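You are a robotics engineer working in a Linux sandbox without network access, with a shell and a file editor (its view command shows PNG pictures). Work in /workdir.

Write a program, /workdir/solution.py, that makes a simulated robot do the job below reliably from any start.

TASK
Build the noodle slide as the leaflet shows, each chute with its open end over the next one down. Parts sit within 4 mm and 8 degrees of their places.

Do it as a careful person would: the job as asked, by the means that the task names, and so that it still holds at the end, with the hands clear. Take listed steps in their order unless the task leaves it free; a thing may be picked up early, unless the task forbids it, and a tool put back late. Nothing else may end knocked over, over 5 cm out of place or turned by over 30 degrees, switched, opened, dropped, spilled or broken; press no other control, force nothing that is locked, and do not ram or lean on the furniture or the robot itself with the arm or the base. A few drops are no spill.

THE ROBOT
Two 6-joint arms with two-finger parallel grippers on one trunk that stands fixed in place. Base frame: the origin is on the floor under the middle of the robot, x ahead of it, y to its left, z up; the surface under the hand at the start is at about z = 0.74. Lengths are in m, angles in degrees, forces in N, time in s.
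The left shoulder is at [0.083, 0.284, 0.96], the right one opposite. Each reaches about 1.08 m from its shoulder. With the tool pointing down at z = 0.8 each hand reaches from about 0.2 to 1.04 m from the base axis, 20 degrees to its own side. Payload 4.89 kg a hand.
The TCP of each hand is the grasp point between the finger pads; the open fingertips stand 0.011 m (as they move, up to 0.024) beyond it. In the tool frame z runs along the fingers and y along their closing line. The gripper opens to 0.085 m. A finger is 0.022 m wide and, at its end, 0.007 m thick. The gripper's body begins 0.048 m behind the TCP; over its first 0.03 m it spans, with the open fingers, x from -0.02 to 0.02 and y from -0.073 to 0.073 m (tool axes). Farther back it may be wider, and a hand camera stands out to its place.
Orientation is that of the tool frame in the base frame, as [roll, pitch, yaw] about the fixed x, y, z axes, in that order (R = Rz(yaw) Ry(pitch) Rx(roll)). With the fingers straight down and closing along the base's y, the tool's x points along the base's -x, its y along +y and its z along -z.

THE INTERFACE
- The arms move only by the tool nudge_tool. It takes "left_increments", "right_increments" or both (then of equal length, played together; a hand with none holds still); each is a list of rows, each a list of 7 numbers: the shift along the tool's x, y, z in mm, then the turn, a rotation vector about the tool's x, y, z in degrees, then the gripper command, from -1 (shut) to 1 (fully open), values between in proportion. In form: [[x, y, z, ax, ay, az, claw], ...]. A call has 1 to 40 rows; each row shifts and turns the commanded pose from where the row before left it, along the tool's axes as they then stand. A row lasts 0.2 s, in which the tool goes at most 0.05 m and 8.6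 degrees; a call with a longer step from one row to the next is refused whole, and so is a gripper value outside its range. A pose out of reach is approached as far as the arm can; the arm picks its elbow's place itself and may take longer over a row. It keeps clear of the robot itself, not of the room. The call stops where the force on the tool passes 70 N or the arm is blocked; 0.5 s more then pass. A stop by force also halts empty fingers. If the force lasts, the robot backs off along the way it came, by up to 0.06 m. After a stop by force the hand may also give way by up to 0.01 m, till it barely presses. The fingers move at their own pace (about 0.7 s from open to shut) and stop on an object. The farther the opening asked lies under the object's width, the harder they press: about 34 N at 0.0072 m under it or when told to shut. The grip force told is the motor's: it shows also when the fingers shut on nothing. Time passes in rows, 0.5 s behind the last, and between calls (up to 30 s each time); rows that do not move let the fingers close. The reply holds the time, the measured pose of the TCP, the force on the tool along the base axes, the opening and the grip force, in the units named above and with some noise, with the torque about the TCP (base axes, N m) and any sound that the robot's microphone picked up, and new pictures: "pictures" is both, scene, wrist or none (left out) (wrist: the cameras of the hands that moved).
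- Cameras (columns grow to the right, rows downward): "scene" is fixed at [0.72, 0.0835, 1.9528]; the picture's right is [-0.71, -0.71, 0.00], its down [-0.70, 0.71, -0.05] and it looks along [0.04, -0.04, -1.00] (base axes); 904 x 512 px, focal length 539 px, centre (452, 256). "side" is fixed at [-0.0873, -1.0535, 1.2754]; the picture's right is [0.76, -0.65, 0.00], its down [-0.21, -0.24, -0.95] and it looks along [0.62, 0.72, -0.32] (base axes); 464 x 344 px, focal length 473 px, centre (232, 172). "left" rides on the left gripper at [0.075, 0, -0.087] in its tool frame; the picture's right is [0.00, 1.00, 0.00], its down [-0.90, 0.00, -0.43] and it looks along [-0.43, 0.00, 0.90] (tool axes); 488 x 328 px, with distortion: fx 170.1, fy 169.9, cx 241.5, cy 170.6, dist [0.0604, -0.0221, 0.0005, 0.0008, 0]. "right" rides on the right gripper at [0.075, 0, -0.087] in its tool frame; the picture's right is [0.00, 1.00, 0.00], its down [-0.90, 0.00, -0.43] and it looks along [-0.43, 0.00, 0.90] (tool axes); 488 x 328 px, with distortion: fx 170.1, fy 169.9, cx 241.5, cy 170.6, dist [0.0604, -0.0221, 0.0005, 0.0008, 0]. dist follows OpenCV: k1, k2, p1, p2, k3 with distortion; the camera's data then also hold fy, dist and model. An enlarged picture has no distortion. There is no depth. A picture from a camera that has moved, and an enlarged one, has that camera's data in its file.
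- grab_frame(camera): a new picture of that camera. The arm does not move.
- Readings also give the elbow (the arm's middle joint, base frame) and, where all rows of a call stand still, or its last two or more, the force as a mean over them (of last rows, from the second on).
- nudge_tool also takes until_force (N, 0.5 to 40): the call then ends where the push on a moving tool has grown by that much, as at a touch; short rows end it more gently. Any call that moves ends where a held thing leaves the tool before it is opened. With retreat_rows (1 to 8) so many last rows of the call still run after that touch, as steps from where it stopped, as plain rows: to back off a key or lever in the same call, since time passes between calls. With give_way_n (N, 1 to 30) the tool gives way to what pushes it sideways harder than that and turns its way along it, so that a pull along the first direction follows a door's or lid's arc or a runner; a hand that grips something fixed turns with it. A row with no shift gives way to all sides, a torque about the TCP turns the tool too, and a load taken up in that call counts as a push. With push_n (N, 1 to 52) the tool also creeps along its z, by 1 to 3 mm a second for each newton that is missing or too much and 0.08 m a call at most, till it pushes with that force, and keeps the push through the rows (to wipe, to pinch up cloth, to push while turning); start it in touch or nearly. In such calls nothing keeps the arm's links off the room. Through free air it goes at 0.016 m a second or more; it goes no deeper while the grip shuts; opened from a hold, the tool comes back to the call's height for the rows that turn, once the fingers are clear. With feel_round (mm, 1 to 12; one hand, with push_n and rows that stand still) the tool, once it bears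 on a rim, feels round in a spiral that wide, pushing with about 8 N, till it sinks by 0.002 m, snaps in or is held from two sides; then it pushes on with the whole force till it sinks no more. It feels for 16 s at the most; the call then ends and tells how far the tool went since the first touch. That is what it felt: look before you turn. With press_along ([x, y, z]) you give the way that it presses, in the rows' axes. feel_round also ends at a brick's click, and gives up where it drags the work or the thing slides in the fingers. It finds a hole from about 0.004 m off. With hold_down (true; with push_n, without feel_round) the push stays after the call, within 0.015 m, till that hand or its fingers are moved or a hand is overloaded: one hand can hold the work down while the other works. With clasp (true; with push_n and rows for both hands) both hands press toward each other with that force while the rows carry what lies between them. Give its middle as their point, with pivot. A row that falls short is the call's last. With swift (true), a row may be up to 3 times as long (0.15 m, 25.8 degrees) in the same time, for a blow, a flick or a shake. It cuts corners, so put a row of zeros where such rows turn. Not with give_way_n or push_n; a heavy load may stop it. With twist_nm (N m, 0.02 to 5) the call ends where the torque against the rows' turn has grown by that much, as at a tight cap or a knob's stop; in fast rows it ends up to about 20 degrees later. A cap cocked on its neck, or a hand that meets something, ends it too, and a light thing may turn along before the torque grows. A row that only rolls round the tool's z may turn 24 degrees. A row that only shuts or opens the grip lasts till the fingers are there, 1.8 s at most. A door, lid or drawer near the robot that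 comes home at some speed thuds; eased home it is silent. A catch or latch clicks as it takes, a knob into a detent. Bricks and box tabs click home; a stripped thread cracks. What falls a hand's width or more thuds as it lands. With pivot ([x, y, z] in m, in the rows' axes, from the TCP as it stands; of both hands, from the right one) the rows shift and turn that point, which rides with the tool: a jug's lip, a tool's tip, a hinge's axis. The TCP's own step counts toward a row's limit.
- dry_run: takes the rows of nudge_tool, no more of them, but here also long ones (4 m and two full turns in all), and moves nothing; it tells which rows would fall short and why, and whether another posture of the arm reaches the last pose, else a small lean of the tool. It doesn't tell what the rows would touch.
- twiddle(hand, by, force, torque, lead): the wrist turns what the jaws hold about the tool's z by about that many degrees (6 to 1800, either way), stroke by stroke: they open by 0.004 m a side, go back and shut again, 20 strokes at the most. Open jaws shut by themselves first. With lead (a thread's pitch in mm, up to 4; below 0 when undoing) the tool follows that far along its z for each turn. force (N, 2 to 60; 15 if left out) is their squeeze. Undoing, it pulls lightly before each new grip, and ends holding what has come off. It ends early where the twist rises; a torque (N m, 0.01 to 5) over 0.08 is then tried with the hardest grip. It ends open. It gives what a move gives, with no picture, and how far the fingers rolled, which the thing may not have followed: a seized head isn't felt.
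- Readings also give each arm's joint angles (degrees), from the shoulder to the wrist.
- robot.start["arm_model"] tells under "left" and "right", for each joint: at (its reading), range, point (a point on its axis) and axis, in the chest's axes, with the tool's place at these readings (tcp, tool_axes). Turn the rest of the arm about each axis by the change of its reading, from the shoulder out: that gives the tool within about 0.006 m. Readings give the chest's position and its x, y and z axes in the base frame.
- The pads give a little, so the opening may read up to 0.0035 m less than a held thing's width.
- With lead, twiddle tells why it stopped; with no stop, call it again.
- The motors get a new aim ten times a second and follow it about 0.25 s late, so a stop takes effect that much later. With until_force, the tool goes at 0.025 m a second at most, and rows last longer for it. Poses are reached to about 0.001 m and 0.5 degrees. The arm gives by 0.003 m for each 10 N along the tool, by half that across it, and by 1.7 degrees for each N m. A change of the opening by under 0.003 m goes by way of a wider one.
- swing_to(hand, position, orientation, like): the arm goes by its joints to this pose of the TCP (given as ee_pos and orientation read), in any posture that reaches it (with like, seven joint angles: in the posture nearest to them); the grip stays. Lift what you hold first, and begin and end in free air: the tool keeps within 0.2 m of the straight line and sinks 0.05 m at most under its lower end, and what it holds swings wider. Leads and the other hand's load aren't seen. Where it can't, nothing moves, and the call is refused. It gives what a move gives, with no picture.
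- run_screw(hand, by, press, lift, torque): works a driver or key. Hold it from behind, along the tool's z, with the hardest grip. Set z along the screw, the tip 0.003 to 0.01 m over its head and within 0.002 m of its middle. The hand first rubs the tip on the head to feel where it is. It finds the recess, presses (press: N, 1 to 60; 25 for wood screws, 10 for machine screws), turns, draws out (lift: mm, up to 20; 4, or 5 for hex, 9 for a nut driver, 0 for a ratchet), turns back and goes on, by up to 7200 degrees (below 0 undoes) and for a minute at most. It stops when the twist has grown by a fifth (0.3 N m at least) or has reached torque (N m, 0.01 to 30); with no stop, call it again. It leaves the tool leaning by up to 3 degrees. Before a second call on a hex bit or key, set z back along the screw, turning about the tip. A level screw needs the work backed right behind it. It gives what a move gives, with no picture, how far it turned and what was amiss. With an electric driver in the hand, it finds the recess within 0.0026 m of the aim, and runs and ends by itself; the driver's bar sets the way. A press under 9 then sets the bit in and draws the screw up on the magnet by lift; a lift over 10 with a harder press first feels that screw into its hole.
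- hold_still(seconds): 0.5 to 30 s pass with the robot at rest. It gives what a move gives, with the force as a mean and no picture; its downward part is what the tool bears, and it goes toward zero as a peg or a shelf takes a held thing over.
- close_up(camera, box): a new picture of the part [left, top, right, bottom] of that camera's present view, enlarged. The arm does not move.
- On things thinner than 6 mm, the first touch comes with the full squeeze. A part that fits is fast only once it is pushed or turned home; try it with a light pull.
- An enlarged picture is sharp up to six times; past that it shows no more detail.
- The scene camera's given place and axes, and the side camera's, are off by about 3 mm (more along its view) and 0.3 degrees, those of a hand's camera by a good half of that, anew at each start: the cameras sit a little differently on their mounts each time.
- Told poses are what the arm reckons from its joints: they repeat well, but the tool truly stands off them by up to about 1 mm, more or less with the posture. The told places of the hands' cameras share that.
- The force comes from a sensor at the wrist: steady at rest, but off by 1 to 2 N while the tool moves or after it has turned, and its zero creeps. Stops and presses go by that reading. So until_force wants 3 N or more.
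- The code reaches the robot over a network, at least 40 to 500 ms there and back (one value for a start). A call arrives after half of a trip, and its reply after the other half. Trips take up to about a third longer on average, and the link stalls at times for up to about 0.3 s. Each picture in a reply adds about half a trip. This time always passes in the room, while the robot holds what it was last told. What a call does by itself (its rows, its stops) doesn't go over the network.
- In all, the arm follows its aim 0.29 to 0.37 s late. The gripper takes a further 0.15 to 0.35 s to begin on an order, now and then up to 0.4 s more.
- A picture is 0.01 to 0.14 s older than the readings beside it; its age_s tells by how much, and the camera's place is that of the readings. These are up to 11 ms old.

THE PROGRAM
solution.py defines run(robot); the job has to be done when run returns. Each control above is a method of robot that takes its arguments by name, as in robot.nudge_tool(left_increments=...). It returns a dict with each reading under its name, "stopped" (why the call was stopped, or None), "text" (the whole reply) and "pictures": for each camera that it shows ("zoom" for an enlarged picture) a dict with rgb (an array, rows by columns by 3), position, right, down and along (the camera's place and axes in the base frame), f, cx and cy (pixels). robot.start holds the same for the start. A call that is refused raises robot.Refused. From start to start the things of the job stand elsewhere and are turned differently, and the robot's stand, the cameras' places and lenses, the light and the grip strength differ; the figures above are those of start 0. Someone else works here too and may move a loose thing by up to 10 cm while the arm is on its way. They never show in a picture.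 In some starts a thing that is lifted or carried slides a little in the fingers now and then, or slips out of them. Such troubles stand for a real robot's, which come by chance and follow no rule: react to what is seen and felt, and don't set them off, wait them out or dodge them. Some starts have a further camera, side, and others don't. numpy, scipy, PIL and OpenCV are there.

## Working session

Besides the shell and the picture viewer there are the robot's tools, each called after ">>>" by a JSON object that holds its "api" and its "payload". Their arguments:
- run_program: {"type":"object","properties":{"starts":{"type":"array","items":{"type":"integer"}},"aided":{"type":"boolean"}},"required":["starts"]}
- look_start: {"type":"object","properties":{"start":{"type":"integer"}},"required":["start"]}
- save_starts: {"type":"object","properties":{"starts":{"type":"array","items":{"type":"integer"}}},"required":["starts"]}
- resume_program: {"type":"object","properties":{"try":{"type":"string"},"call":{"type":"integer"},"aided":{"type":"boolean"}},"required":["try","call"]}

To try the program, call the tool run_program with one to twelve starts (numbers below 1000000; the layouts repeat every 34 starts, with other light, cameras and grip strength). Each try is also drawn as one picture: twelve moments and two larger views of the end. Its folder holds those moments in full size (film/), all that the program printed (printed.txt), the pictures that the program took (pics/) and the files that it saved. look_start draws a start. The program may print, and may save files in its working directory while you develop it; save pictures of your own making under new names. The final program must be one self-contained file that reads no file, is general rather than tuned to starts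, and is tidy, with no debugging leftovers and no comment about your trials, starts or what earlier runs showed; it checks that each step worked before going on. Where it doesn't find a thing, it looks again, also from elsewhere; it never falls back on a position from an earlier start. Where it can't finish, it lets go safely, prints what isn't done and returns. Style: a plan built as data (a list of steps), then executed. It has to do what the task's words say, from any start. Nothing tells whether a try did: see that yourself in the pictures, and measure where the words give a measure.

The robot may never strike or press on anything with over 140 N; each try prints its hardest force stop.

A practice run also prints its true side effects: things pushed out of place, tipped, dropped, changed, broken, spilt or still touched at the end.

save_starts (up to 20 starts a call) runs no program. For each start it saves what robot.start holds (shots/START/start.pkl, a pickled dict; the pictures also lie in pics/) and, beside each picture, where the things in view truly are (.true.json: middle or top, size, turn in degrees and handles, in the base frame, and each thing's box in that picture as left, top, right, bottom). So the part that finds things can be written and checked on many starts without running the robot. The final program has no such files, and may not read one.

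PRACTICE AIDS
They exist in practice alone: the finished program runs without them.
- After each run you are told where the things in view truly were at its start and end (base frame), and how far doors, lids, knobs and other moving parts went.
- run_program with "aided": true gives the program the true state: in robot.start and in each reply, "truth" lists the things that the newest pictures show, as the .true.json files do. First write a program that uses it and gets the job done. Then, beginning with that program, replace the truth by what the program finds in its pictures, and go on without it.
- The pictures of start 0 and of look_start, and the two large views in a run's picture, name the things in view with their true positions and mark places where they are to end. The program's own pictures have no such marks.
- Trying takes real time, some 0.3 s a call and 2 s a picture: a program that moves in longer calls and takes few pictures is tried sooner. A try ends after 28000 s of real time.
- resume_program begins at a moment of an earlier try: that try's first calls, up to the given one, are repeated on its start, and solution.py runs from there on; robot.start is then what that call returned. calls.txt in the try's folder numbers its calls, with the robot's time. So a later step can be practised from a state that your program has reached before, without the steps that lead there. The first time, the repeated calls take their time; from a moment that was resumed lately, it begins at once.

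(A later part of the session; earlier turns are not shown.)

```bash
cd /workdir && cat src/30_fit.py src/32_fit.py src/34_search.py
```

```text
# ---------------------------------------------------------------- pictures

NEAREST = 15 * MM

COLOUR_RANGES = [  # label, hue in degrees, saturation, value
    (WHITE, (0, 361), (0.0, 0.17), (0, 999)),
    (DARK, (0, 361), (0.0, 0.3), (0, 85)),
    (WOOD, (24, 45), (0.2, 1.1), (40, 999)),
    (PALE, (45, 85), (0.13, 1.1), (40, 999)),
    (YELLOW, (37, 54), (0.45, 1.1), (40, 999)),
    (YELLOW, (35, 54), (0.5, 1.1), (40, 999)),
    (YELLOW, (33.5, 54), (0.57, 1.1), (40, 999)),
    (GREEN, (85, 160), (0.17, 1.1), (12, 999)),
    (BLUE, (170, 235), (0.17, 1.1), (50, 999)),
    (BROWN, (12, 26), (0.35, 1.1), (10, 150)),
    (BROWN, (11, 24), (0.19, 0.6), (80, 210)),
    (RED, (0, 12), (0.4, 1.1), (50, 999)),
    (RED, (345, 361), (0.4, 1.1), (50, 999))]

LIKENESS = np.eye(10)  # how well a label (column) bears out an expected colour (row)
for expected, seen, worth in ((GREEN, PALE, 0.5), (PALE, GREEN, 0.4), (PALE, WHITE, 0.3), (PALE, YELLOW, 0.5),
                              (YELLOW, PALE, 0.5), (YELLOW, WOOD, 0.3), (BROWN, DARK, 0.5), (BROWN, RED, 0.4),
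                              (BROWN, OTHER, 0.5), (RED, BROWN, 0.5), (DARK, WHITE, 0.6), (WHITE, DARK, 0.6),
                              (BLUE, WHITE, 0.3), (BLUE, OTHER, 0.5)):
    LIKENESS[expected, seen] = worth


def label_colours(image):
    hsv = cv2.cvtColor(image, cv2.COLOR_RGB2HSV)
    labels = np.full(image.shape[:2], OTHER, np.uint8)
    for label, *ranges in COLOUR_RANGES:
        labels[cv2.inRange(hsv, *zip(*[map(float, r) for r in ranges])) > 0] = label
    return labels


def stitch(whole, tiles, zoom):
    """One enlarged picture from a plain one and close-ups of it."""
    out = dict(whole, f=whole['f'] * zoom, cx=whole['cx'] * zoom, cy=whole['cy'] * zoom,
               rgb=cv2.resize(whole['rgb'], None, fx=zoom, fy=zoom, interpolation=cv2.INTER_CUBIC))
    size = out['rgb'].shape[1::-1]
    for tile in tiles:
        scale = out['f'] / tile['f']
        warp = np.array([[scale, 0, out['cx'] - 0.5 - scale * (tile['cx'] - 0.5)],
                         [0, scale, out['cy'] - 0.5 - scale * (tile['cy'] - 0.5)]])
        covered = cv2.warpAffine(np.full(tile['rgb'].shape[:2], 255, np.uint8), warp, size) == 255
        sharp = cv2.warpAffine(tile['rgb'], warp, size)[covered]
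        out['rgb'][covered] = np.clip(sharp * np.float32(out['rgb'][covered].mean(0) / sharp.mean(0)), 0, 255)
    return out


class View:
    """A picture with its camera; mount corrects the told place of the camera, gains its colours."""

    def __init__(self, picture, mount=np.eye(4), gains=(1.0, 1.0, 1.0)):
        self.told = np.eye(4)
        self.told[:3] = np.array([picture[k] for k in ('right', 'down', 'along', 'position')]).T
        self.told[:3, :3] = Rotation.from_matrix(self.told[:3, :3]).as_matrix()
        self.mount = mount
        self.f, self.centre = picture['f'], np.array([picture['cx'], picture['cy']]) - 0.5
        self.rgb = np.ascontiguousarray(picture['rgb'])
        self.size = np.array(self.rgb.shape[1::-1])
        self.blind = np.zeros(self.rgb.shape[:2], np.uint8)
        self.develop(gains)

    def develop(self, gains):
        smooth = cv2.GaussianBlur(self.rgb.astype(np.float32), (0, 0), 0.8) * np.float32(gains)
        self.image = smooth * np.float32(180 / np.percentile(smooth[::4, ::4].max(2), 85))
        self.labels = label_colours(cv2.GaussianBlur(self.image, (0, 0), 1.0))

    def balance(self, region):
        """Take the palest things within a convex region for white; returns the gains."""
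        inside = self.paint(np.zeros_like(self.blind), [region]) > self.blind
        colours = cv2.GaussianBlur(self.rgb, (0, 0), 1.5)[inside].astype(float)
        white = np.median(colours[colours.min(1) >= np.percentile(colours.min(1), 80)], axis=0)
        self.develop(white.mean() / white)
        return white.mean() / white

    @property
    def camera(self):
        return self.told @ self.mount

    def project(self, points):
        """Pixels of points given in the camera's frame."""
        return self.f * points[..., :2] / np.maximum(points[..., 2:], 1e-4) + self.centre

    def pixels(self, points):
        return self.project(carry(inverse(self.camera), points))

    def point(self, pixel, height):
        """Where the ray through a pixel passes that height."""
        ray = self.camera[:3, :3] @ np.r_[(np.asarray(pixel) - self.centre) / self.f, 1]
        return self.camera[:3, 3] + ray * (height - self.camera[2, 3]) / min(ray[2], -0.05)

    def density(self, point):
        """Pixels per millimetre at a point."""
        return self.f * MM / max(carry(inverse(self.camera), point)[2], 0.03)

    def lookup(self, image, pixels, outside):
        index = np.rint(np.clip(pixels, -1, self.size)).astype(int)
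        inside = ((index >= 0) & (index < self.size)).all(-1)
        index = index * inside[..., None]
        return np.where(inside, image[index[..., 1], index[..., 0]], outside)

    def paint(self, mask, hulls, pose=np.eye(4), value=1, corner=(0, 0), scale=1.0):
        """Fill the outlines of convex bodies into a mask, which may be a scaled part of the picture."""
        placing = inverse(self.camera) @ pose
        for hull in hulls:
            local = carry(placing, hull)
            ahead = local[:, 2] > NEAREST
            if ahead.any() and not ahead.all():
                a, b = local[ahead, None], local[~ahead]
                cuts = a + (b - a) * (a[..., 2:] - NEAREST) / (a[..., 2:] - b[..., 2:])
                local = np.r_[local[ahead], cuts.reshape(-1, 3)]
            if ahead.any():
                outline = cv2.convexHull(np.float32((self.project(local) - corner) * scale))
                cv2.fillConvexPoly(mask, np.rint(outline * 4).astype(np.int32), int(value), shift=2)
        return mask


# ---------------------------------------------------------------- fitting a shape to a picture's edges

def hidden(points, faces):
    """Which points lie behind any of the triangles, all given in the camera's frame."""
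    if not len(faces) or not len(points):
        return np.zeros(len(points), bool)
    flat, corners = points[:, :2] / points[:, 2:], faces[..., :2] / np.maximum(faces[..., 2:], 1e-4)
    faces = faces[(corners.max(1) >= flat.min(0)).all(1) & (corners.min(1) <= flat.max(0)).all(1)]
    faces = faces[np.linalg.det(faces) < -1e-12]
    nearer = points * (1 - 0.5 * MM / np.linalg.norm(points, axis=1, keepdims=True))
    weights = (nearer @ np.linalg.inv(faces).transpose(1, 2, 0).reshape(3, -1)).reshape(len(points), 3, -1)
    return ((weights.min(1) > 0) & (weights.sum(1) > 1)).any(1)


class Outline:
    """Points along the edges of a shape that a view shows, in the shape's frame.

    screens are the triangles of other things that may stand before it."""

    def __init__(self, shape, pose, view, screens=(), most=450):
        local = inverse(view.camera) @ pose
        eye = inverse(local)[:3, 3]
        facing = np.einsum('nkj,nj->nk', shape.normals[shape.sides], eye - shape.edges[:, 0]) > 0
        ends = carry(local, shape.edges)
        pixels = view.project(ends)
        shown = (facing[:, 0] != facing[:, 1]) | (shape.creased & facing[:, 0])
        shown &= (ends[..., 2] > 0.02).all(1) & ((pixels > -20) & (pixels < view.size + 20)).all(2).any(1)
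        lengths = np.linalg.norm(pixels[:, 1] - pixels[:, 0], axis=1) * shown
        total = np.cumsum(lengths)
        self.spacing = max(3.0, total[-1] / most)
        marks = np.arange(self.spacing / 2, total[-1], self.spacing)
        edge = np.searchsorted(total, marks)
        share = 1 - (total[edge] - marks) / lengths[edge]
        points = shape.edges[edge, 0] + share[:, None] * (shape.edges[edge, 1] - shape.edges[edge, 0])
        seen = carry(local, points)
        faces = [carry(local, shape.faces)] + [carry(inverse(view.camera), f) for f in screens]
        keep = (view.lookup(view.blind, view.project(seen), 1) == 0) & ~hidden(seen, np.concatenate(faces))
        edge, self.points = edge[keep], points[keep]
        self.pixels, self.density = view.project(seen[keep]), view.f * MM / seen[keep, 2]
        along = unit(pixels[edge, 1] - pixels[edge, 0])
        first = facing[edge, 0]
        self.normals = np.c_[-along[:, 1], along[:, 0]] * np.where(first, 1, -1)[:, None]
        self.colours = shape.colours[shape.sides[edge, np.where(first, 0, 1)]]
        self.border = facing[edge, 0] != facing[edge, 1]


def find_edges(view, outline, reach):
    """Offset along each outward normal to the likeliest edge, its strength, and how its colour agrees."""
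    reach = np.reshape(reach, (-1, 1))
    steps = np.arange(-reach.max() - 3, reach.max() + 4, dtype=float)
    normals = outline.normals[:, None]
    line = outline.pixels[:, None] + steps[:, None] * normals
    sideways = normals[..., ::-1] * (1, -1)
    profile = sum(cv2.remap(view.image, (line + s * sideways).astype(np.float32), None, cv2.INTER_LINEAR,
                            borderMode=cv2.BORDER_REPLICATE) for s in (-2, 0, 2)) / 3
    change = profile[:, 2:] - profile[:, :-2]
    grey = change.mean(2)
    strength = np.sqrt(grey ** 2 + 2 * ((change - grey[..., None]) ** 2).sum(2))
    strength *= 100 / (40 + profile[:, 1:-1].max(2))
    left, middle, right = strength[:, 1:-3], strength[:, 2:-2], strength[:, 3:-1]
    own = LIKENESS[outline.colours[:, None], view.lookup(view.labels, line, OTHER)]
    inside, beyond = np.maximum(own[:, :-6], own[:, 1:-5]), own[:, 6:]
    free = view.lookup(view.blind, line, 1) == 0
    worth = np.sqrt(middle) * (0.25 + inside) * (1 + outline.border[:, None] * np.maximum(inside - beyond, 0))
    worth *= (middle >= left) & (middle > right) & free[:, 1:-5] & free[:, 5:-1]
    worth *= np.exp(-0.7 * (steps[3:-3] / reach) ** 2) * (np.abs(steps[3:-3]) <= reach)
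    rows, best = np.arange(len(line)), worth.argmax(1)
    a, b, c = left[rows, best], middle[rows, best], right[rows, best]
    offsets = steps[3:-3][best] + np.clip(0.5 * (a - c) / np.minimum(a - 2 * b + c, -1e-6), -0.5, 0.5)
    return offsets, np.clip((b - 2) / 6, 0, 1) * (worth[rows, best] > 0), inside[rows, best]


def agreement(shape, pose, views, screens=()):
    """The share of a shape's edges that the views bear out, in place and in colour."""
    marks = []
    for view in views:
        outline = Outline(shape, pose, view, screens)
        if len(outline.points):
            slack = np.maximum(1.2, 0.5 * outline.density)
            offsets, strength, colour = find_edges(view, outline, np.ceil(slack) + 1)
            marks.append(strength * np.exp(-0.5 * (offsets / slack) ** 2) * np.minimum(0.2 + colour, 1))
    return np.concatenate(marks).sum() / (10 + sum(map(len, marks))) if marks else 0.0


def exposure(shape, pose, views, screens):
    """A weight for the agreement of a guess: low if other things mostly hide it in all views."""
    faces = np.concatenate([np.empty((0, 3, 3)), *screens])
    covered = min(hidden(carry(inverse(view.camera) @ pose, shape.cloud[::7]), carry(inverse(view.camera), faces)).mean()
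                  for view in views)
    return min((1 - covered) / 0.7, 1)


def fit(shape, pose, views, loose, frame=None, screens=(), reach=5.0, prior=None, mount_loose=None):
    """Move a shape until its edges lie on those in the views, looking reach millimetres far.

    loose says how far it may stray from prior, along the axes of frame. With mount_loose
    the mount of the views' camera is fitted too."""
    prior = pose if prior is None else prior
    frame = shift(*carry(prior, shape.middle)) if frame is None else frame
    twist = np.r_[to_twist(inverse(frame) @ pose @ inverse(prior) @ frame), to_twist(views[0].mount)]
    count = 6 if mount_loose is None else 12
    stiffness = np.diag(np.r_[loose, loose if mount_loose is None else mount_loose][:count] ** -2.0)
    for share in (1, 0.6, 0.35, 0.2, 0.1, 0):
        found = []
        for view in views:
            outline = Outline(shape, pose, view, screens)
            if len(outline.points):
                density = outline.density
                span = np.maximum(2, np.rint(max(share * reach, 0.6) * density))
                offsets, strength, _ = find_edges(view, outline, span)
                trust = strength * np.minimum(1, outline.spacing / density / 8) / (0.25 + (0.15 * density) ** 2)
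                found.append((view, outline, outline.pixels + offsets[:, None] * outline.normals, trust, span))
        for narrowing in (1, 2, 3, 3):
            normal, right = stiffness.copy(), -stiffness @ twist[:count]
            for view, outline, targets, trust, span in found:
                points = carry(pose, outline.points)
                seen = carry(inverse(view.camera), points)
                errors = ((targets - view.project(seen)) * outline.normals).sum(1)
                slope = np.c_[outline.normals, -(outline.normals * seen[:, :2]).sum(1) / seen[:, 2]]
                slope *= view.f / seen[:, 2:]
                pull = slope @ view.camera[:3, :3].T @ frame[:3, :3]
                lever = carry(inverse(frame), points) - twist[:3]
                rows = np.c_[pull, np.cross(lever, pull), -slope, -np.cross(seen, slope)][:, :count]
                weights = trust / (1 + (errors / np.maximum(span / narrowing, 1.0)) ** 2) ** 2
                normal += rows.T @ (rows * weights[:, None])
                right += rows.T @ (errors * weights)
            twist[:count] += np.linalg.solve(normal, right)
            pose = frame @ from_twist(twist[:6]) @ inverse(frame) @ prior
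            if mount_loose is not None:
                for view in views:
                    view.mount = from_twist(twist[6:])
    return pose


# ---------------------------------------------------------------- finding things in a picture

TABLE = 0.74
FOREGROUND = oblong(620, 1000, -550, 550, 750) * MM


def is_round(kind, rest):
    """Whether turning a resting thing about the vertical hardly changes its look."""
    return kind in (LONG_POST, SHORT_POST, CUP) and abs(rest[2, 2]) > 0.99


class Window:
    """A coarse cut-out round a pixel that tells for each colour how well the picture bears it out."""

    def __init__(self, view, pixel, radius, grain, colours, claimed, unknown):
        density = view.density(view.point(pixel, TABLE + 0.02))
        self.view, self.grain, self.scale = view, grain, 1 / (grain * density)
        self.corner = np.asarray(pixel) - radius * density
        size = round(2 * radius / grain)
        warp = np.c_[np.eye(2), 0.25 / self.scale - self.corner] * 2 * self.scale

        def cut(image, outside):
            return cv2.warpAffine(image, warp, (2 * size, 2 * size), flags=cv2.INTER_NEAREST, borderValue=outside)

        labels, known = cut(view.labels, OTHER), cut(unknown, 1) == 0
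        worth = (2 * LIKENESS[:, labels] * (cut(claimed, 0) > 0) - 1) * known
        worth[OTHER] = -0.7 * np.isin(labels, colours) * (cut(claimed, 0) > 0) * known
        self.evidence = worth.reshape(-1, size, 2, size, 2).mean((2, 4)).astype(np.float32)

    def slide(self, shape, pose):
        """Shift a shape level to where it covers the most of its colours and has the least of them
        round it; that area, and the pose."""
        view = self.view
        pixels = view.pixels(carry(pose, shape.corners))
        corner = pixels.min(0) - 3 / self.scale
        size = np.ceil(np.ptp(pixels, axis=0) * self.scale).astype(int) + 7
        if size.max() >= self.evidence.shape[1]:
            return -1, pose
        stamp = np.zeros(size[::-1], np.uint8)
        for colour, corners in shape.patches(carry(inverse(pose), view.camera[:3, 3])):
            view.paint(stamp, [corners], pose, colour, corner, self.scale)
        near = cv2.dilate(stamp, np.ones((5, 5))) > 0
        scores = sum(cv2.matchTemplate(self.evidence[colour], np.float32(near & (stamp == colour)), cv2.TM_CCORR)
                     for colour in np.unique(stamp))
        _, score, _, at = cv2.minMaxLoc(scores)
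        middle = carry(pose, shape.middle)
        moved = view.point(view.pixels(middle) + self.corner + np.divide(at, self.scale) - corner, middle[2])
        return score * self.grain ** 2, shift(*(moved - middle)) @ pose


def rough_poses(window, kind, rest, pixel, level):
    """The few turns and places of a resting thing that best cover a window's colours, with their scores."""
    yaws = [0] if is_round(kind, rest) else range(-40, 41, 5) if kind is LEAFLET else range(0, 360, 10)
    scored = []
    for yaw in yaws:
        pose = shift(0, 0, level) @ turn(Z_AXIS, yaw) @ rest
        middle = carry(pose, kind.shape.middle)
        scored.append(window.slide(kind.shape, shift(*(window.view.point(pixel, middle[2]) - middle)) @ pose))
    peaks = [window.slide(kind.shape, pose) for k, (score, pose) in enumerate(scored)
             if score >= max(scored[k - 1][0], scored[(k + 1) % len(scored)][0], 1)]
    return sorted(peaks, key=lambda peak: -peak[0])[:4]


def explain(view, kinds, pixel, claimed, unknown, level, screens=()):
    """The kind and pose that best explain the colours round a pixel, with the edges' agreement."""
    radius = max(kind.shape.radius for kind in kinds) / MM
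    window = Window(view, pixel, 2.3 * radius, max(1.2, radius / 35), kinds[0].colours, claimed, unknown)
    guesses = []
    for kind in kinds:
        for rest in kind.rests:
            odds, tilt = (1, 0.2) if rest is kind.rests[0] else (0.88 if tilt_of(rest) < 30 else 0.8, 5)
            guesses += [(score * odds, kind, pose, tilt) for score, pose in rough_poses(window, kind, rest, pixel, level)]
    best = (0, 0, None, None)
    for score, kind, pose, tilt in sorted(guesses, key=lambda guess: -guess[0])[:14]:
        if score > best[0]:
            pose = fit(kind.shape, pose, [view], spread((15, 15, 1), (tilt, tilt, 15)), screens=screens,
                       reach=3 + kind.shape.radius / MM / 15)
            quality = agreement(kind.shape, pose, [view], screens) * exposure(kind.shape, pose, [view], screens)
            best = max(best, (score * quality, quality, kind, pose), key=lambda entry: entry[0])
    return best[1:]


def find_table(view):
    """The near right and the far left corner of the table's top, from the spread of its colour."""
    hsv = cv2.cvtColor(cv2.blur(view.image, (5, 5)), cv2.COLOR_RGB2HSV)
    sample = (view.paint(np.zeros_like(view.blind), [FOREGROUND]) > 0) & (view.labels == WOOD)
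    hue, saturation, value = np.median(hsv[sample], axis=0).tolist()
    alike = cv2.inRange(hsv, (hue - 8, saturation * 0.65, value * 0.6), (hue + 8, saturation * 1.5, value * 1.6))
    grid = np.stack(np.broadcast_arrays(*np.ogrid[0.45:1.5:0.005, -1:1:0.005], TABLE), -1)
    top = np.uint8(view.lookup(alike, view.pixels(grid), 0))
    top = cv2.morphologyEx(cv2.morphologyEx(top, cv2.MORPH_CLOSE, np.ones((3, 3))), cv2.MORPH_OPEN, np.ones((13, 13)))
    if not top.any():
        raise Setback('the table is not to be seen')
    return np.array([grid[top > 0].min(0), grid[top > 0].max(0)])[:, :2]


def outside(view, bounds, height):
    """A mask of what lies beyond the room over a part of the table."""
    room = np.array(list(itertools.product(*bounds.T, (TABLE, TABLE + height))))
    return view.paint(np.ones_like(view.blind), [room], value=0) | view.blind


def blobs(view, colours, least, known):
    """Masks of the connected areas of some colours outside the known mask, the largest first."""
    mask = np.uint8(np.isin(view.labels, colours) & (known == 0))
    mask = cv2.morphologyEx(cv2.morphologyEx(mask, cv2.MORPH_OPEN, np.ones((3, 3))), cv2.MORPH_CLOSE, np.ones((5, 5)))
    _, numbers, stats, centres = cv2.connectedComponentsWithStats(mask)
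    for k in np.argsort(-stats[1:, cv2.CC_STAT_AREA])[:60] + 1:
        if stats[k, cv2.CC_STAT_AREA] > least * view.density(view.point(centres[k], TABLE + 0.02)) ** 2:
            yield np.uint8(numbers == k)


def thickest(mask):
    """The pixel deepest inside a mask, and its depth."""
    x, y, width, height = cv2.boundingRect(mask)
    depths = cv2.distanceTransform(np.pad(mask[y:y + height, x:x + width], 1), cv2.DIST_L2, 3)
    _, depth, _, at = cv2.minMaxLoc(depths)
    return np.add(at, (x - 1, y - 1)), depth


def find_large(view, kind, bounds):
    """The pose of the base or the leaflet on a part of the table, or None."""
    found, unknown = [], outside(view, bounds, 0.02)
    for blob in itertools.islice(blobs(view, kind.colours[:1], 3000 if kind is BASE else 15000, unknown), 4):
        rows, columns = np.nonzero(blob[::4, ::4])
        claimed = np.ones_like(blob) if kind is BASE else blob
        found.append(explain(view, [kind], (4 * columns.mean(), 4 * rows.mean()), claimed, unknown, TABLE))
    quality, _, pose = max(found, key=lambda entry: entry[0], default=(0, None, None))
    return pose if quality > 0.25 else None


def find_parts(view, kinds, bounds, known, level_at, screens=()):
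    """Quality, kind and pose of every part in a view outside the known mask."""
    found, known = [], known | outside(view, bounds + [[-0.04], [0.04]], 0.09)
    for colours in dict.fromkeys(kind.colours for kind in kinds):
        family = [kind for kind in kinds if kind.colours == colours]
        for blob in blobs(view, colours, 120, known):
            claimed = cv2.dilate(blob, np.ones((7, 7)))
            for _ in range(10):
                pixel, depth = thickest(blob) if blob.any() else ((0, 0), 0)
                point = view.point(pixel, TABLE + 0.02)
                density = view.density(point)
                if depth < 4 * density or density < 0.45:
                    break
                quality, kind, pose = explain(view, family, pixel, claimed, known, level_at(point), screens)
                if quality > 0.27 and (np.diff([bounds[0] - 0.01, pose[:2, 3], bounds[1] + 0.01], axis=0) > 0).all():
                    found.append((quality, kind, pose))
                    covered = view.paint(np.zeros_like(blob), kind.shape.hulls, pose)
                    known |= covered
                    blob[cv2.dilate(covered, np.ones((round(4 * density) | 1,) * 2)) > 0] = 0
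                else:
                    cv2.circle(blob, pixel.tolist(), round(depth + 20 * density), 0, -1)
    return found
```

```bash
cd /workdir && cat src/40_arm.py src/50_plan.py
```

```text
# ---------------------------------------------------------------- moving and looking with an arm

FULL_OPENING = 0.085


class Setback(Exception):
    """Something did not go as planned; the job looks round and tries again."""


class Thing:
    """A thing in the room; it may ride on the base or in a hand."""

    def __init__(self, kind, pose):
        self.kind, self.shape, self.local, self.carrier = kind, kind.shape, pose, None
        self.inspected = False

    @property
    def pose(self):
        return self.local if self.carrier is None else self.carrier.pose @ self.local

    @pose.setter
    def pose(self, pose):
        self.local = pose if self.carrier is None else inverse(self.carrier.pose) @ pose

    @property
    def middle(self):
        return carry(self.pose, self.shape.middle)

    @property
    def corners(self):
        return carry(self.pose, self.shape.corners)

    def ride_on(self, carrier):
        pose, self.carrier = self.pose, carrier
        self.pose = pose


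class Arm:
    """One arm with its gripper and camera."""

    def __init__(self, robot, side):
        self.robot, self.side = robot, side
        self.linkage = Linkage(robot.start, side)
        self.opening, self.load, self.grip, self.way_out = FULL_OPENING, None, None, None
        self.read(robot.start)
        self.lens = robot.start['pictures'][side]
        self.eye = inverse(self.pose) @ View(self.lens).told
        self.mount, self.gains, self.calibrated = np.eye(4), np.ones(3), False
        self.rest = shift(0.4, 0.42 * self.linkage.sign, 1.0) @ pointing(0)
        self.wall = math.inf  # the y of the wall along the table's left edge, once that is seen

    def read(self, reply):
        self.pose = shift(*reply[self.side + '_ee_pos'])
        self.pose[:3, :3] = Rotation.from_euler('xyz', reply[self.side + '_orientation'], degrees=True).as_matrix()
        self.width = reply[self.side + '_grip_width']

    def holds(self):
        return self.width > max(self.grip.width - 15 * MM, 0.8 * MM)

    def send(self, twists, **options):
        """Play rows of motion; tells whether a touch ended them."""
        claw = min(2 * self.opening / FULL_OPENING - 1, 1)
        rows = [[*map(float, twist[:3] / MM), *map(float, np.degrees(twist[3:])), float(claw)] for twist in twists]
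        for first in range(0, len(rows), 40):
            reply = self.robot.nudge_tool(**{self.side + '_increments': rows[first:first + 40]}, **options)
            self.read(reply)
            if self.load and not self.holds():
                raise Setback(f'the {self.load.kind.name} is not in the fingers')
            if reply['stopped'] and 'as was asked' not in reply['stopped']:
                raise Setback(f'the {self.side} arm was stopped: {reply["stopped"]}')
            if reply['stopped']:
                return True
        return False

    def follow(self, poses, stride=30 * MM, pause=1, **options):
        """Go straight from pose to pose, and stay for some rows at the last."""
        twists, here = [], self.pose
        for pose in poses:
            distance, angle = gap(here, pose)
            count = max(1, math.ceil(distance / stride), math.ceil(angle / 7.5))
            steps = [between(here, pose, k / count) for k in range(count + 1)]
            twists += [to_twist(inverse(a) @ b) for a, b in zip(steps, steps[1:])]
            here = pose
        return self.send(twists + [np.zeros(6)] * pause, **options)

    def set_opening(self, opening):
        self.opening = opening
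        self.send([np.zeros(6)] * 2)

    def look(self, points=None, past_load=False):
        """A picture just wide enough for the points, blind where the hand is in the way."""
        size = np.array(self.lens['rgb'].shape[1::-1], float)
        middle, span = size / 2, size
        if points is not None:
            local = carry(inverse(self.pose @ self.eye), points)
            flat = np.clip(local[:, :2] / np.maximum(local[:, 2:], 0.01), -1.5, 1.5)
            pixels = flat * self.lens['f'] + (self.lens['cx'], self.lens['cy'])
            span = size * np.clip(((np.ptp(pixels, axis=0) * 1.1 + 24) / size).max(), 1 / 5, 1)
            middle = np.clip((pixels.min(0) + pixels.max(0)) / 2, span / 2, size - span / 2)
        reply = self.robot.close_up(camera=self.side, box=np.r_[middle - span / 2, middle + span / 2].round().tolist())
        view = View(reply['pictures']['zoom'], self.mount, self.gains)
        self.pose = view.told @ inverse(self.eye)
        view.paint(view.blind, Gripper.at(self.width).hulls[:-1], self.pose)
        if past_load and self.load:
            view.paint(view.blind, self.load.shape.hulls, self.load.pose)
        view.blind = cv2.dilate(view.blind, np.ones((3, 3)), iterations=round(view.f / 60))
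        return view


# ---------------------------------------------------------------- keeping clear, and choosing grips

LOW = TABLE + 17 * MM  # above the rims and pegs of the trays
LINK_RADIUS = 58 * MM
BACKED_OFF = shift(0, 0, -75 * MM)


class Obstacles:
    """The surfaces of things, to measure how clear of them an arm stays."""

    def __init__(self, things):
        points = np.concatenate([carry(t.pose, t.shape.cloud) for t in things] + [np.full((1, 3), 9.0)])
        self.points = points[points[:, 2] > TABLE + 8 * MM].astype(np.float32)
        self.tree = cKDTree(self.points)

    def distance(self, points):
        return self.tree.query(points, distance_upper_bound=0.15)[0].min()

    def clearance(self, arm, joints, opening, load=None, floor=LOW):
        """The least gap, up to 30 mm, of the arm, its gripper and the load (a thing in the tool's frame)."""
        pose, chain = arm.linkage.place(joints)
        gripper = Gripper.at(opening)
        local = carry(inverse(pose).astype(np.float32), self.points)
        near = (np.abs(local[:, 0] - 0.02) < 0.11) & (np.abs(local[:, 1]) < 0.105) & (np.abs(local[:, 2] + 0.05) < 0.105)
        corners, balls = carry(pose, gripper.corners), np.linspace(chain[2:-1], chain[3:], 5).reshape(-1, 3)
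        links = min(self.tree.query(balls, distance_upper_bound=0.1)[0].min(), balls[:, 2].min() - LOW,
                    arm.wall - balls[:, 1].max())
        gaps = [30 * MM, links - LINK_RADIUS, gripper.distances(local[near]).min(), corners[:, 2].min() - floor,
                arm.wall - corners[:, 1].max()]
        if load is not None:
            points = carry(pose @ load.local, load.shape.cloud[::3])
            gaps += [self.tree.query(points, distance_upper_bound=0.03)[0].min(), points[:, 2].min() - LOW]
        return min(gaps)

    def allow(self, arm, pose, opening, margin, load=None, floor=LOW):
        joints, reached = arm.linkage.solve(pose)
        return reached and self.clearance(arm, joints, opening, load, floor) >= margin


def sweep(arm, stops, stride, degrees):
    """Joint angles in small steps from stop to stop."""
    path = []
    for a, b in zip(stops, stops[1:]):
        poses = [arm.linkage.place(joints)[0] for joints in np.linspace(a, b, 5)]
        distance, angle = np.max([gap(p, q) for p, q in zip(poses, poses[1:])], axis=0)
        path += list(np.linspace(a, b, 1 + math.ceil(4.4 * max(distance / stride, angle / degrees, 0.01)))[1:])
    return path


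def raised(arm, pose, height, inward):
    """Joint angles above a pose, drawn toward the shoulder at least as far as the reach demands."""
    toward = unit((arm.linkage.root - pose[:3, 3]) * (1, 1, 0))
    poses = np.array([shift(*(toward * d + Z_AXIS * max(height - pose[2, 3], 0))) @ pose
                      for d in inward + np.arange(0, 0.2, 0.01)])
    joints, reached = arm.linkage.solve(poses)
    return joints[reached.argmax()]


def route(arm, obstacles, goal):
    """The stops, as joint angles, of the lowest clear way to a pose, or None."""
    ends = (arm.pose, goal)
    first, last = (arm.linkage.solve(pose)[0] for pose in ends)
    opening = arm.width if arm.load else max(arm.opening, arm.width)
    slack = [obstacles.clearance(arm, joints, opening, arm.load) - 2 * MM for joints in (first, last)]

    def clear(joints, care):
        pose = arm.linkage.place(joints)[0]
        margin = care * min(18 * MM, *(s / care + 0.12 * gap(pose, end)[0] for s, end in zip(slack, ends)))
        return obstacles.clearance(arm, joints, opening, arm.load) >= margin

    detours = ((0, 0), (0.06, 0), (0, 10), (0.15, 0), (0.15, 10))  # drawn in (m), swung toward the middle (degrees)
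    for care, (inward, swing), height in itertools.product((1, 0.3), detours, np.arange(0.75, 1.16, 0.03)):
        if height > min(pose[2, 3] for pose in ends) or height < 0.76:
            up, over = (raised(arm, pose, height, inward) for pose in ends)
            halfway = [(up + over) / 2 + (swing, 0, 0, 0, 0, 0)] if swing else []
            stops = [first, up, *halfway, over, last]
            path = sweep(arm, stops, 12 * MM, 5)
            if all(clear(joints, care) for k in range(4) for joints in path[k::4]):
                return stops
    return None


def awkwardness(arm, tools, rise):
    """A cost for each tool pose; infinite unless it, and the poses above and behind it, are in reach."""
    joints, reached = arm.linkage.solve(tools)
    for other in (shift(0, 0, rise) @ tools, tools @ BACKED_OFF):
        near, also = arm.linkage.solve(other)
        reached &= also & (np.abs(near - joints).max(-1) < 60)
        joints[..., 2] = np.minimum(joints[..., 2], near[..., 2])
    slant = np.degrees(np.arccos(np.clip(-tools[..., 2, 2], -1, 1)))
    cost = (slant / 35) ** 2 + (np.maximum(35 - joints[..., 2], 0) / 12) ** 2
    cost += (np.maximum(np.abs(joints[..., 5]) - 130, 0) / 35) ** 2
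    return np.where(reached & (slant < 70), cost, np.inf)


def suits(kind, grip):
    """Whether the gripper has room round the part itself in this grip."""
    if grip.fits is None:
        points = carry(inverse(grip.pose), kind.shape.cloud)
        shut = Gripper.at(grip.width).distances(points)
        grip.fits = (Gripper.at(grip.opening).distances(points).min() > 0.19 * grip.spare
                     and shut[:2].min() > -2.5 * MM and shut[4:].min() > 3 * MM)
    return grip.fits


def has_room(arm, obstacles, kind, pose, grip, headroom):
    """Whether an open hand can come to a part at this pose, shut on it and leave again.

    By a standing part the fingers keep headroom for the rim of a tray."""
    tool = pose @ grip.pose
    lowest = carry(pose, kind.shape.corners)[:, 2].min()
    floor = min(lowest + (headroom if tilt_of(pose) < 25 and lowest > TABLE - 3 * MM else 0), LOW - 2 * MM)
    return (carry(tool, Gripper.at(grip.width).corners)[:, 2].min() > max(floor, TABLE) + 3 * MM
            and suits(kind, grip)
            and all(obstacles.allow(arm, tool @ shift(0, 0, -back * MM), grip.opening, share * grip.spare,
                                    floor=TABLE - 2 * MM)
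                    for back, share in ((0, 0.23), (25, 0.3), (50, 0.4), (75, 0.55))))


class Chooser:
    """Finds the easiest way to take one of some parts and bring it to one of some poses."""

    def __init__(self, takers, arms, obstacles_without, is_bare, banned=(), headroom=10 * MM):
        self.takers, self.arms, self.is_bare, self.banned, self.headroom = takers, arms, is_bare, banned, headroom
        self.obstacles_without = functools.cache(obstacles_without)
        self.checked = {}

    def room(self, arm, part, pose, index):
        key = (arm, part, pose.tobytes(), index)
        if key not in self.checked:
            self.checked[key] = has_room(arm, self.obstacles_without(part), part.kind, pose, part.kind.grips[index],
                                         self.headroom)
        return self.checked[key]

    def costs(self, arm, kind, poses):
        """The cost of each grip at each pose; dearer near tool poses at which something went wrong."""
        tools = poses[:, None] @ kind.grip_poses
        costs = awkwardness(arm, tools, kind.depth + 15 * MM) + kind.grip_costs / 2
        for pose in self.banned:
            costs += 4 * ((np.abs(tools - pose)[..., :3, :] * (1, 1, 1, 12)).max((-1, -2)) < 0.3)
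        return costs

    def taking_costs(self, arm, part):
        joints = arm.linkage.solve(part.pose @ part.kind.grip_poses @ BACKED_OFF)[0]
        return self.costs(arm, part.kind, part.pose[None]) + np.abs(joints - arm.linkage.solve(arm.pose)[0]).max(1) / 250

    def direct(self, parts, goals, limit=16):
        """A carry that takes one of the parts to a goal in one go, or None."""
        rows, pairs = [], list(itertools.product(self.takers, parts))
        for k, (arm, part) in enumerate(pairs):
            costs = self.taking_costs(arm, part) + self.costs(arm, part.kind, goals)
            rows += [(costs[goal, index], k, goal, index) for goal, index in np.argwhere(costs < limit)]
        for cost, k, goal, index in sorted(rows):
            arm, part = pairs[k]
            if self.room(arm, part, part.pose, index) and self.room(arm, part, goals[goal], index):
                return Carry(arm, part, part.kind.grips[index], None)
        return None

    def varied(self, arms, part, poses):
        """Cost, arm and index of grips with room at any of the poses: the cheapest few of each sort."""
        found, counts = [], collections.Counter()
        for arm in arms:
            costs = self.costs(arm, part.kind, poses)
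            for k, index in sorted(np.argwhere(costs < 14).tolist(), key=lambda pair: costs[tuple(pair)])[:2500]:
                grip = part.kind.grips[index]
                sort = (arm, grip.cost, *np.round(2.5 * (poses[k] @ grip.pose)[:2, 2]))
                if counts[sort] < 4 and self.room(arm, part, poses[k], index):
                    counts[sort] += 1
                    found.append((costs[k, index], arm, index))
        return found

    def is_handy(self, part):
        """Whether a part can be taken with ease, in several ways."""
        return sum(cost < 5 for cost, _, _ in self.varied(self.takers, part, part.pose[None])) >= 6

    def relayed(self, part, goals, spots):
        """A carry to a free spot, from where the part can go on to a goal (if any) or at least lies in the open."""
        kind, rise = part.kind, part.kind.depth + 15 * MM
        takes = self.varied(self.takers, part, part.pose[None])
        onward = [] if goals is None else [self.varied(self.arms, part, goals)]
        toward = (part.pose if goals is None else goals[0])[:3, 3]
        spots = sorted(spots, key=lambda spot: math.dist(spot, toward))[:200]
        for rest in sorted(kind.rests, key=tilt_of) if takes and all(onward) and spots else ():
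            if tilt_of(rest) > 1 and not 45 < tilt_of(rest) < tilt_of(part.pose) + 20:
                continue
            centred = shift(*-carry(rest, kind.shape.middle)[:2]) @ rest
            stages = np.array([shift(*spot) @ spin @ centred for spot in spots for spin in turns(Z_AXIS, 15)])
            legs = [takes] + (onward if tilt_of(rest) < 1 else [])
            costs = [np.array([cost + awkwardness(arm, stages @ kind.grip_poses[index], rise)
                               for cost, arm, index in leg]) for leg in legs]
            totals = sum(c.min(0) for c in costs) + np.linalg.norm(stages[:, :3, 3] - toward, axis=1) * 2
            totals += 0.7 * totals.reshape(len(spots), -1).argsort().argsort().ravel()  # try many spots, not many spins
            fitting = (k for k in np.argsort(totals) if np.isfinite(totals[k]) and self.fits_at(part, stages[k]))
            for k in itertools.islice(fitting, 300):
                picks = [next((leg[i] for i in np.argsort(c[:, k])[:25]
                               if np.isfinite(c[i, k]) and self.room(leg[i][1], part, stages[k], leg[i][2])), None)
                         for leg, c in zip(legs, costs)]
                if all(picks):
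                    return Carry(picks[0][1], part, kind.grips[picks[0][2]], stages[k])
        return None

    def fits_at(self, part, pose):
        points = carry(pose, part.shape.cloud[::3])
        return (self.is_bare(points[points[:, 2] < LOW + 3 * MM]).mean() > 0.97
                and self.obstacles_without(part).distance(points) > 15 * MM)


Carry = collections.namedtuple('Carry', 'arm part grip stage')
```

```bash
cd /workdir && sed -n 1,340p src/60_job.py
```

```text
# ---------------------------------------------------------------- the plan

Step = collections.namedtuple('Step', 'number kind site facing', defaults=[0])

PLAN = [  # the leaflet's steps; facing is the turn of a chute's open end or the nozzle on the base
    Step(2, WHEEL, 'forks'),
    Step(2, CUP, 'ring'),
    Step(3, LONG_POST, 'first peg'),
    Step(3, LONG_POST, 'second peg'),
    Step(3, LONG_POST, 'third peg'),
    Step(3, LONG_POST, 'fourth peg'),
    Step(3, SHORT_POST, 'fifth peg'),
    Step(4, LONG_POST, 'first peg'),
    Step(4, LONG_POST, 'second peg'),
    Step(4, SHORT_POST, 'first peg'),
    Step(4, SHORT_POST, 'third peg'),
    Step(5, CHUTE, 'fifth peg', 180),
    Step(6, CHUTE, 'fourth peg', -90),
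    Step(7, CHUTE, 'third peg'),
    Step(8, CHUTE, 'second peg'),
    Step(9, SPOUT, 'first peg')]

KINDS = list(dict.fromkeys(step.kind for step in PLAN))
PEG = Shape(peg(0, 0, 0, DARK))
PATIENCE = 6


def steps_under(step):
    return [s for s in PLAN[:PLAN.index(step)] if s.site == step.site]


def seat_of(step):
    """The pose that the leaflet gives a step's part, in the frame of the base."""
    height = sum(s.kind.height for s in steps_under(step))
    return shift(*np.multiply(SITES[step.site], MM) + height * Z_AXIS) @ turn(Z_AXIS, step.facing)


def faces_of(things):
    return [carry(thing.pose, thing.shape.faces) for thing in things]


def around(points, margin):
    """Corners of the box that holds the points with a margin."""
    return np.array(list(itertools.product(*zip(points.min(0) - margin, points.max(0) + margin))))


def levelled(pose, height=None):
    yaw = math.degrees(math.atan2(pose[1, 0] - pose[0, 1], pose[0, 0] + pose[1, 1]))
    return shift(*pose[:2, 3], pose[2, 3] if height is None else height) @ turn(Z_AXIS, yaw)


def refine(shape, pose, views, loose, screens=(), frame=None, reach=5.0, spin=False):
    """Agreement and pose after a fit; with spin, the turn of a post's square peg is searched for too."""
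    start = pose
    pose = fit(shape, pose, views, loose, frame, screens, reach)
    if spin and shape in (LONG_POST.shape, SHORT_POST.shape):
        twist = max((turn(Z_AXIS, angle) for angle in range(-45, 45, 5)),
                    key=lambda twist: agreement(shape, pose @ twist, views, screens))
        pose = fit(shape, pose @ twist, views, loose, frame, screens, 1.5, prior=start @ twist)
    return Match(agreement(shape, pose, views, screens), pose)


Match = collections.namedtuple('Match', 'quality pose')


def best_of(matches):
    return max(matches, key=lambda match: match.quality)


class Job:
    """What is known of the table, and the actions that build the slide."""

    def __init__(self, robot):
        self.robot = robot
        self.arms = [Arm(robot, 'left'), Arm(robot, 'right')]
        self.table = self.base = self.leaflet = self.overview = None
        self.loose, self.built, self.stands = [], {}, []
        self.banned, self.refuted = [], []
        self.scene_mount = np.eye(4)

    # ------------------------------------------------------------ what stands where

    def things(self, without=None):
        """Everything on the table."""
        things = [self.base, self.leaflet, *self.loose, *self.built.values()]
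        things += [] if without and without.kind is WHEEL else self.stands
        return [t for t in things if t and t is not without and t.carrier not in self.arms]

    def obstacles_without(self, part):
        return Obstacles(self.things(part))

    def screens(self, without):
        return faces_of(t for t in self.things(without) if t not in self.stands)

    def slide(self):
        """The base with what is built on it, and the faces of the other things."""
        members = [(BASE.shape, np.eye(4))] + [(part.shape, part.local) for part in self.built.values()]
        return Assembly(members), faces_of(t for t in self.things() if t in self.loose or t is self.leaflet)

    def to_do(self):
        return [step for step in PLAN if step not in self.built]

    def missing(self, kind):
        return sum(step.kind is kind for step in self.to_do()) - sum(part.kind is kind for part in self.loose)

    def place_of(self, step):
        return self.base.pose @ seat_of(step)

    def on_base(self, point):
        x, y, _ = carry(inverse(self.base.pose), point) / MM
        return abs(x) < 155 and abs(y) < 107

    def level_at(self, point):
        """The height of what a thing at that point lies on."""
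        return TABLE + (15 if self.on_base(point) else 2) * MM

    def is_bare(self, points):
        """Whether the table showed bare under each point."""
        under = self.overview.pixels(points * (1, 1, 0) + TABLE * Z_AXIS)
        inside = ((points[..., :2] > self.table[0] + 0.015) & (points[..., :2] < self.table[1] - 0.015)).all(-1)
        return inside & (self.overview.lookup(self.overview.labels, under, OTHER) == WOOD)

    def free_spots(self):
        """Places on the bare table where a part can be set down."""
        (near, right), (_, left) = self.table
        grid = np.array(list(itertools.product(np.arange(near, 1.02, 0.02), np.arange(right, left, 0.02), [TABLE])))
        return grid[self.is_bare(grid[:, None] + np.r_[circle(25, 0, count=12), circle(12, 0, count=6)] * MM).all(1)]

    # ------------------------------------------------------------ moving

    def travel(self, arm, goal):
        """Bring an arm to a pose by a clear way, with the other arm out of the way."""
        for other in self.arms:
            if other is not arm and goal is not arm.rest:
                self.park(other)
        stops = route(arm, Obstacles(self.things()), goal)
        if stops is None:
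            raise Setback(f'there is no clear way for the {arm.side} arm')
        poses = []
        for leg in zip(stops, stops[1:]):
            if np.abs(leg[1] - leg[0]).max() > 0.05:
                poses += [arm.linkage.place(joints)[0] for joints in sweep(arm, leg, 29 * MM, 7)]
                poses.append(poses[-1])
        arm.follow(poses, pause=2)

    def park(self, arm):
        if gap(arm.pose, arm.rest)[0] > 0.03:
            self.travel(arm, arm.rest)

    def arm_near(self, point):
        return self.arms[int(point[1] < 0)]

    def lookout(self, arm, point, distance, spin):
        """A pose from which a hand looks at a point, with its wrist spun by about so much; or None."""
        heading = math.degrees(math.atan2(*(point - arm.linkage.root)[1::-1]))
        obstacles = Obstacles(self.things())
        for farther, lean, more in itertools.product((0, 0.04, 0.08, 0.12), (15, 30, 45), (0, 20, -20)):
            pose = shift(*point) @ pointing(heading, lean) @ turn(Z_AXIS, spin + more) @ shift(z=-distance - farther)
            if arm.linkage.solve(pose)[0][2] > 25 and obstacles.allow(arm, pose, arm.opening, 20 * MM, arm.load):
                return pose
        return None

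    def views_of(self, arm, point, distance, spins, cuts=(None,)):
        """Pictures from several sides of a point; cuts are the sets of points to take a picture of."""
        for spin in spins:
            pose = self.lookout(arm, point, distance, spin)
            if pose is not None:
                self.travel(arm, pose)
                yield from (arm.look(points, past_load=True) for points in cuts)

    def views_round(self, arm, part):
        """Close pictures of a part from two sides."""
        views = self.views_of(arm, part.middle, 0.09, (80, -80, 150, 0), [around(part.corners, 10 * MM)])
        return list(itertools.islice(views, 2))

    # ------------------------------------------------------------ surveying the table

    def scene_view(self, zoom=3):
        """The scene camera's picture, stitched from close-ups of the table."""
        whole = self.robot.grab_frame(camera='scene')['pictures']['scene']
        plain = View(whole)
        table = plain.paint(np.zeros_like(plain.blind), [oblong(580, 1200, -720, 720, 760) * MM])
        columns, rows = (np.linspace(0, size, zoom + 1).round().astype(int).tolist() for size in plain.size)
        boxes = [[left, top, right, bottom] for left, right in zip(columns, columns[1:])
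                 for top, bottom in zip(rows, rows[1:]) if table[top:bottom, left:right].mean() > 0.02]
        tiles = [self.robot.close_up(camera='scene', box=box)['pictures']['zoom'] for box in boxes]
        view = View(stitch(whole, tiles, zoom), self.scene_mount)
        view.balance(FOREGROUND)
        return view

    def survey(self):
        """Look over the whole table with the arms drawn back, and account for every part."""
        for arm in self.arms:
            self.park(arm)
        begun = all(arm.calibrated for arm in self.arms)
        view = self.overview = self.scene_view()
        self.loose = [part for part in self.loose if self.shows(part, view)]
        self.find_fixtures(view)
        if begun:
            self.audit()
        else:
            self.calibrate()
        self.add_parts(view, self.refuted)
        self.search_with_hands()

    def find_fixtures(self, view):
        """Find the table, the leaflet and the base."""
        self.table = find_table(view)
        for arm in self.arms:
            arm.wall = self.table[1, 1]
        self.find_leaflet([view])
        if self.base and self.follow_base([view]):
            return
        pose = find_large(view, BASE, self.table)
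        if pose is None:
            raise Setback('the base is not to be seen')
        self.base = self.base or Thing(BASE, pose)
        self.base.pose = levelled(pose, TABLE)

    def find_leaflet(self, views):
        """Search the whole table for the leaflet, then its far half alone."""
        for view, nearest in itertools.product(views, (self.table[0, 0], self.table[:, 0].mean())):
            pose = find_large(view, LEAFLET, np.array([(nearest, self.table[0, 1]), self.table[1]]))
            if pose is not None:
                self.leaflet = Thing(LEAFLET, pose)
                return

    def follow_base(self, views):
        """Fit the slide near its known pose; tells whether it is there."""
        shape, screens = self.slide()
        firm, loose = (refine(shape, levelled(self.base.pose, TABLE), views,
                              spread((mm, mm, 0.2), (0.02, 0.02, mm / 4)), screens, reach=mm + 1.5) for mm in (1, 7))
        quality, pose = loose if loose.quality > firm.quality + 0.05 else firm
        if quality > 0.35:
            self.base.pose = pose
        return quality > 0.35

    def calibrate(self):
        """Learn how the cameras sit and tint, from looks at the base from several sides."""
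        quarters = [carry(self.base.pose, oblong(x - 60, x + 60, y - 50, y + 50, 20) * MM)
                    for x in (-95, 95) for y in (-55, 55)]
        loose, screens = spread((10, 10, 0.2), (0.02, 0.02, 2)), self.screens(self.base)
        for arm in self.arms:
            views = list(self.views_of(arm, self.base.middle, 0.13, (-110, 0, 110), [None] + quarters))
            wide = views[::1 + len(quarters)]
            if not views:
                raise Setback(f'the {arm.side} arm cannot look at the base')
            arm.gains = np.median([view.balance(FOREGROUND) for view in wide], axis=0)
            for view in views:
                view.develop(arm.gains)
            pose = fit(BASE.shape, self.base.pose, wide, loose, screens=screens, reach=14)
            for reach in (6, 2):
                pose = fit(BASE.shape, pose, views, loose, screens=screens, reach=reach, prior=self.base.pose,
                           mount_loose=spread((2, 2, 3), 0.2))
            if agreement(BASE.shape, pose, views, screens) < 0.45:
                raise Setback(f'the {arm.side} camera does not show the base where it should be')
            self.base.pose, arm.mount, arm.calibrated = pose, views[0].mount, True
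            self.find_leaflet([] if self.leaflet else wide)
        view = self.overview
        fit(BASE.shape, self.base.pose, [view], spread(0.01, 0.001), reach=14, mount_loose=spread((3, 3, 5), 0.3))
        self.scene_mount = view.mount
        self.find_fixtures(view)

    def shows(self, part, view):
        """Whether a picture shows a part where it is thought to be."""
        quality, pose = refine(part.shape, part.pose, [view], spread((3, 3, 0.3), (0.3, 0.3, 3)), self.screens(part),
                               reach=3)
        return quality > 0.33 and gap(pose, part.pose)[0] < 5 * MM

    def sits(self, part, views):
        """Whether close pictures show a part on the seat that its pose names."""
        quality, pose = refine(part.shape, part.pose, views, spread((1.5, 1.5, 3), (1.5, 1.5, 3)), self.screens(part),
                               reach=4)
        distance, angle = gap(pose, part.pose)
        return quality > 0.42 and distance < 3.8 * MM and angle < 6

    def audit(self):
        """Strike out built parts that have left their seats, and count a lost one that fell onto its own."""
        for step, part in reversed(list(self.built.items())):
            covered = any(step in steps_under(other) for other in self.built)
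            if not covered and not self.shows(part, self.overview):
                views = self.views_round(self.arm_near(part.middle), part)
                if views and not self.sits(part, views):
                    del self.built[step]
        for step in self.to_do()[:1]:
            part = Thing(step.kind, self.place_of(step))
            if self.missing(step.kind) and self.sits(part, self.views_round(self.arm_near(part.middle), part)):
                self.record(step, part)

    def record(self, step, part):
        part.carrier, part.local = self.base, seat_of(step)
        self.built[step] = part

    def add_parts(self, view, refuted=()):
        """Add the missing parts that a view shows."""
        known = np.zeros_like(view.blind)
        for thing in self.things():
            if thing is not self.base and thing not in self.stands:
                view.paint(known, thing.shape.hulls, thing.pose)
        found = find_parts(view, [kind for kind in KINDS if self.missing(kind)], self.table,
                           cv2.dilate(known, np.ones((5, 5))), self.level_at,
                           faces_of([*self.loose, *self.built.values()]))
        for _, kind, pose in sorted(found, key=lambda entry: -entry[0]):
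            part = Thing(kind, pose)
            others = Obstacles([*self.loose, *self.built.values()])
            overlap = (others.tree.query(carry(pose, kind.shape.cloud))[0] < 4 * MM).mean()
            tried = any(p.kind is kind and np.linalg.norm(p.middle - part.middle) < 8 * MM for p in refuted)
            if self.missing(kind) and overlap < 0.25 and not tried:
                self.loose.append(part)

    def search_with_hands(self):
        """Look from close by for what the scene camera did not show."""
        (near, right), (_, left) = self.table
        places = itertools.product((near + 0.1, near + 0.38), np.linspace(right + 0.13, left - 0.13, 5), [TABLE])
        for place in [self.base.middle, *map(np.array, places)]:
            arm = self.arm_near(place)
            views = self.views_of(arm, place, 0.16, (0, 120 * arm.linkage.sign))
            while any(map(self.missing, KINDS)) and (view := next(views, None)):
                self.add_parts(view)

    # ------------------------------------------------------------ taking a part

    def inspect(self, arm, part):
        """Measure a loose part from close by; the pictures that it took, or None if it has gone elsewhere."""
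        kind, screens = part.kind, self.screens(part)
        view = arm.look(around(part.corners, 8 * MM))
        views, unknown = [view], view.blind.copy()
        for other in self.things(part):
            if other.kind.colours == kind.colours and other not in self.stands:
                view.paint(unknown, other.shape.hulls, other.pose)
        _, _, guess = explain(view, [kind], view.pixels(part.middle), np.ones_like(unknown), unknown,
                              self.level_at(part.middle), screens)
        starts = [part.pose] + ([] if guess is None else [guess])
        quality, pose = best_of(refine(part.shape, start, views, spread((8, 8, 3), (tilt, tilt, 10)), screens, spin=True)
                                for start in starts for tilt in [0.15 if tilt_of(start) < 2 else 5])
        if quality > 0.25 and (quality * exposure(part.shape, pose, views, screens) < 0.55 or tilt_of(pose) > 2):
            views += self.views_round(arm, part)
            quality, pose = best_of(refine(part.shape, start, views, spread(10, 15), screens, reach=8, spin=True)
```

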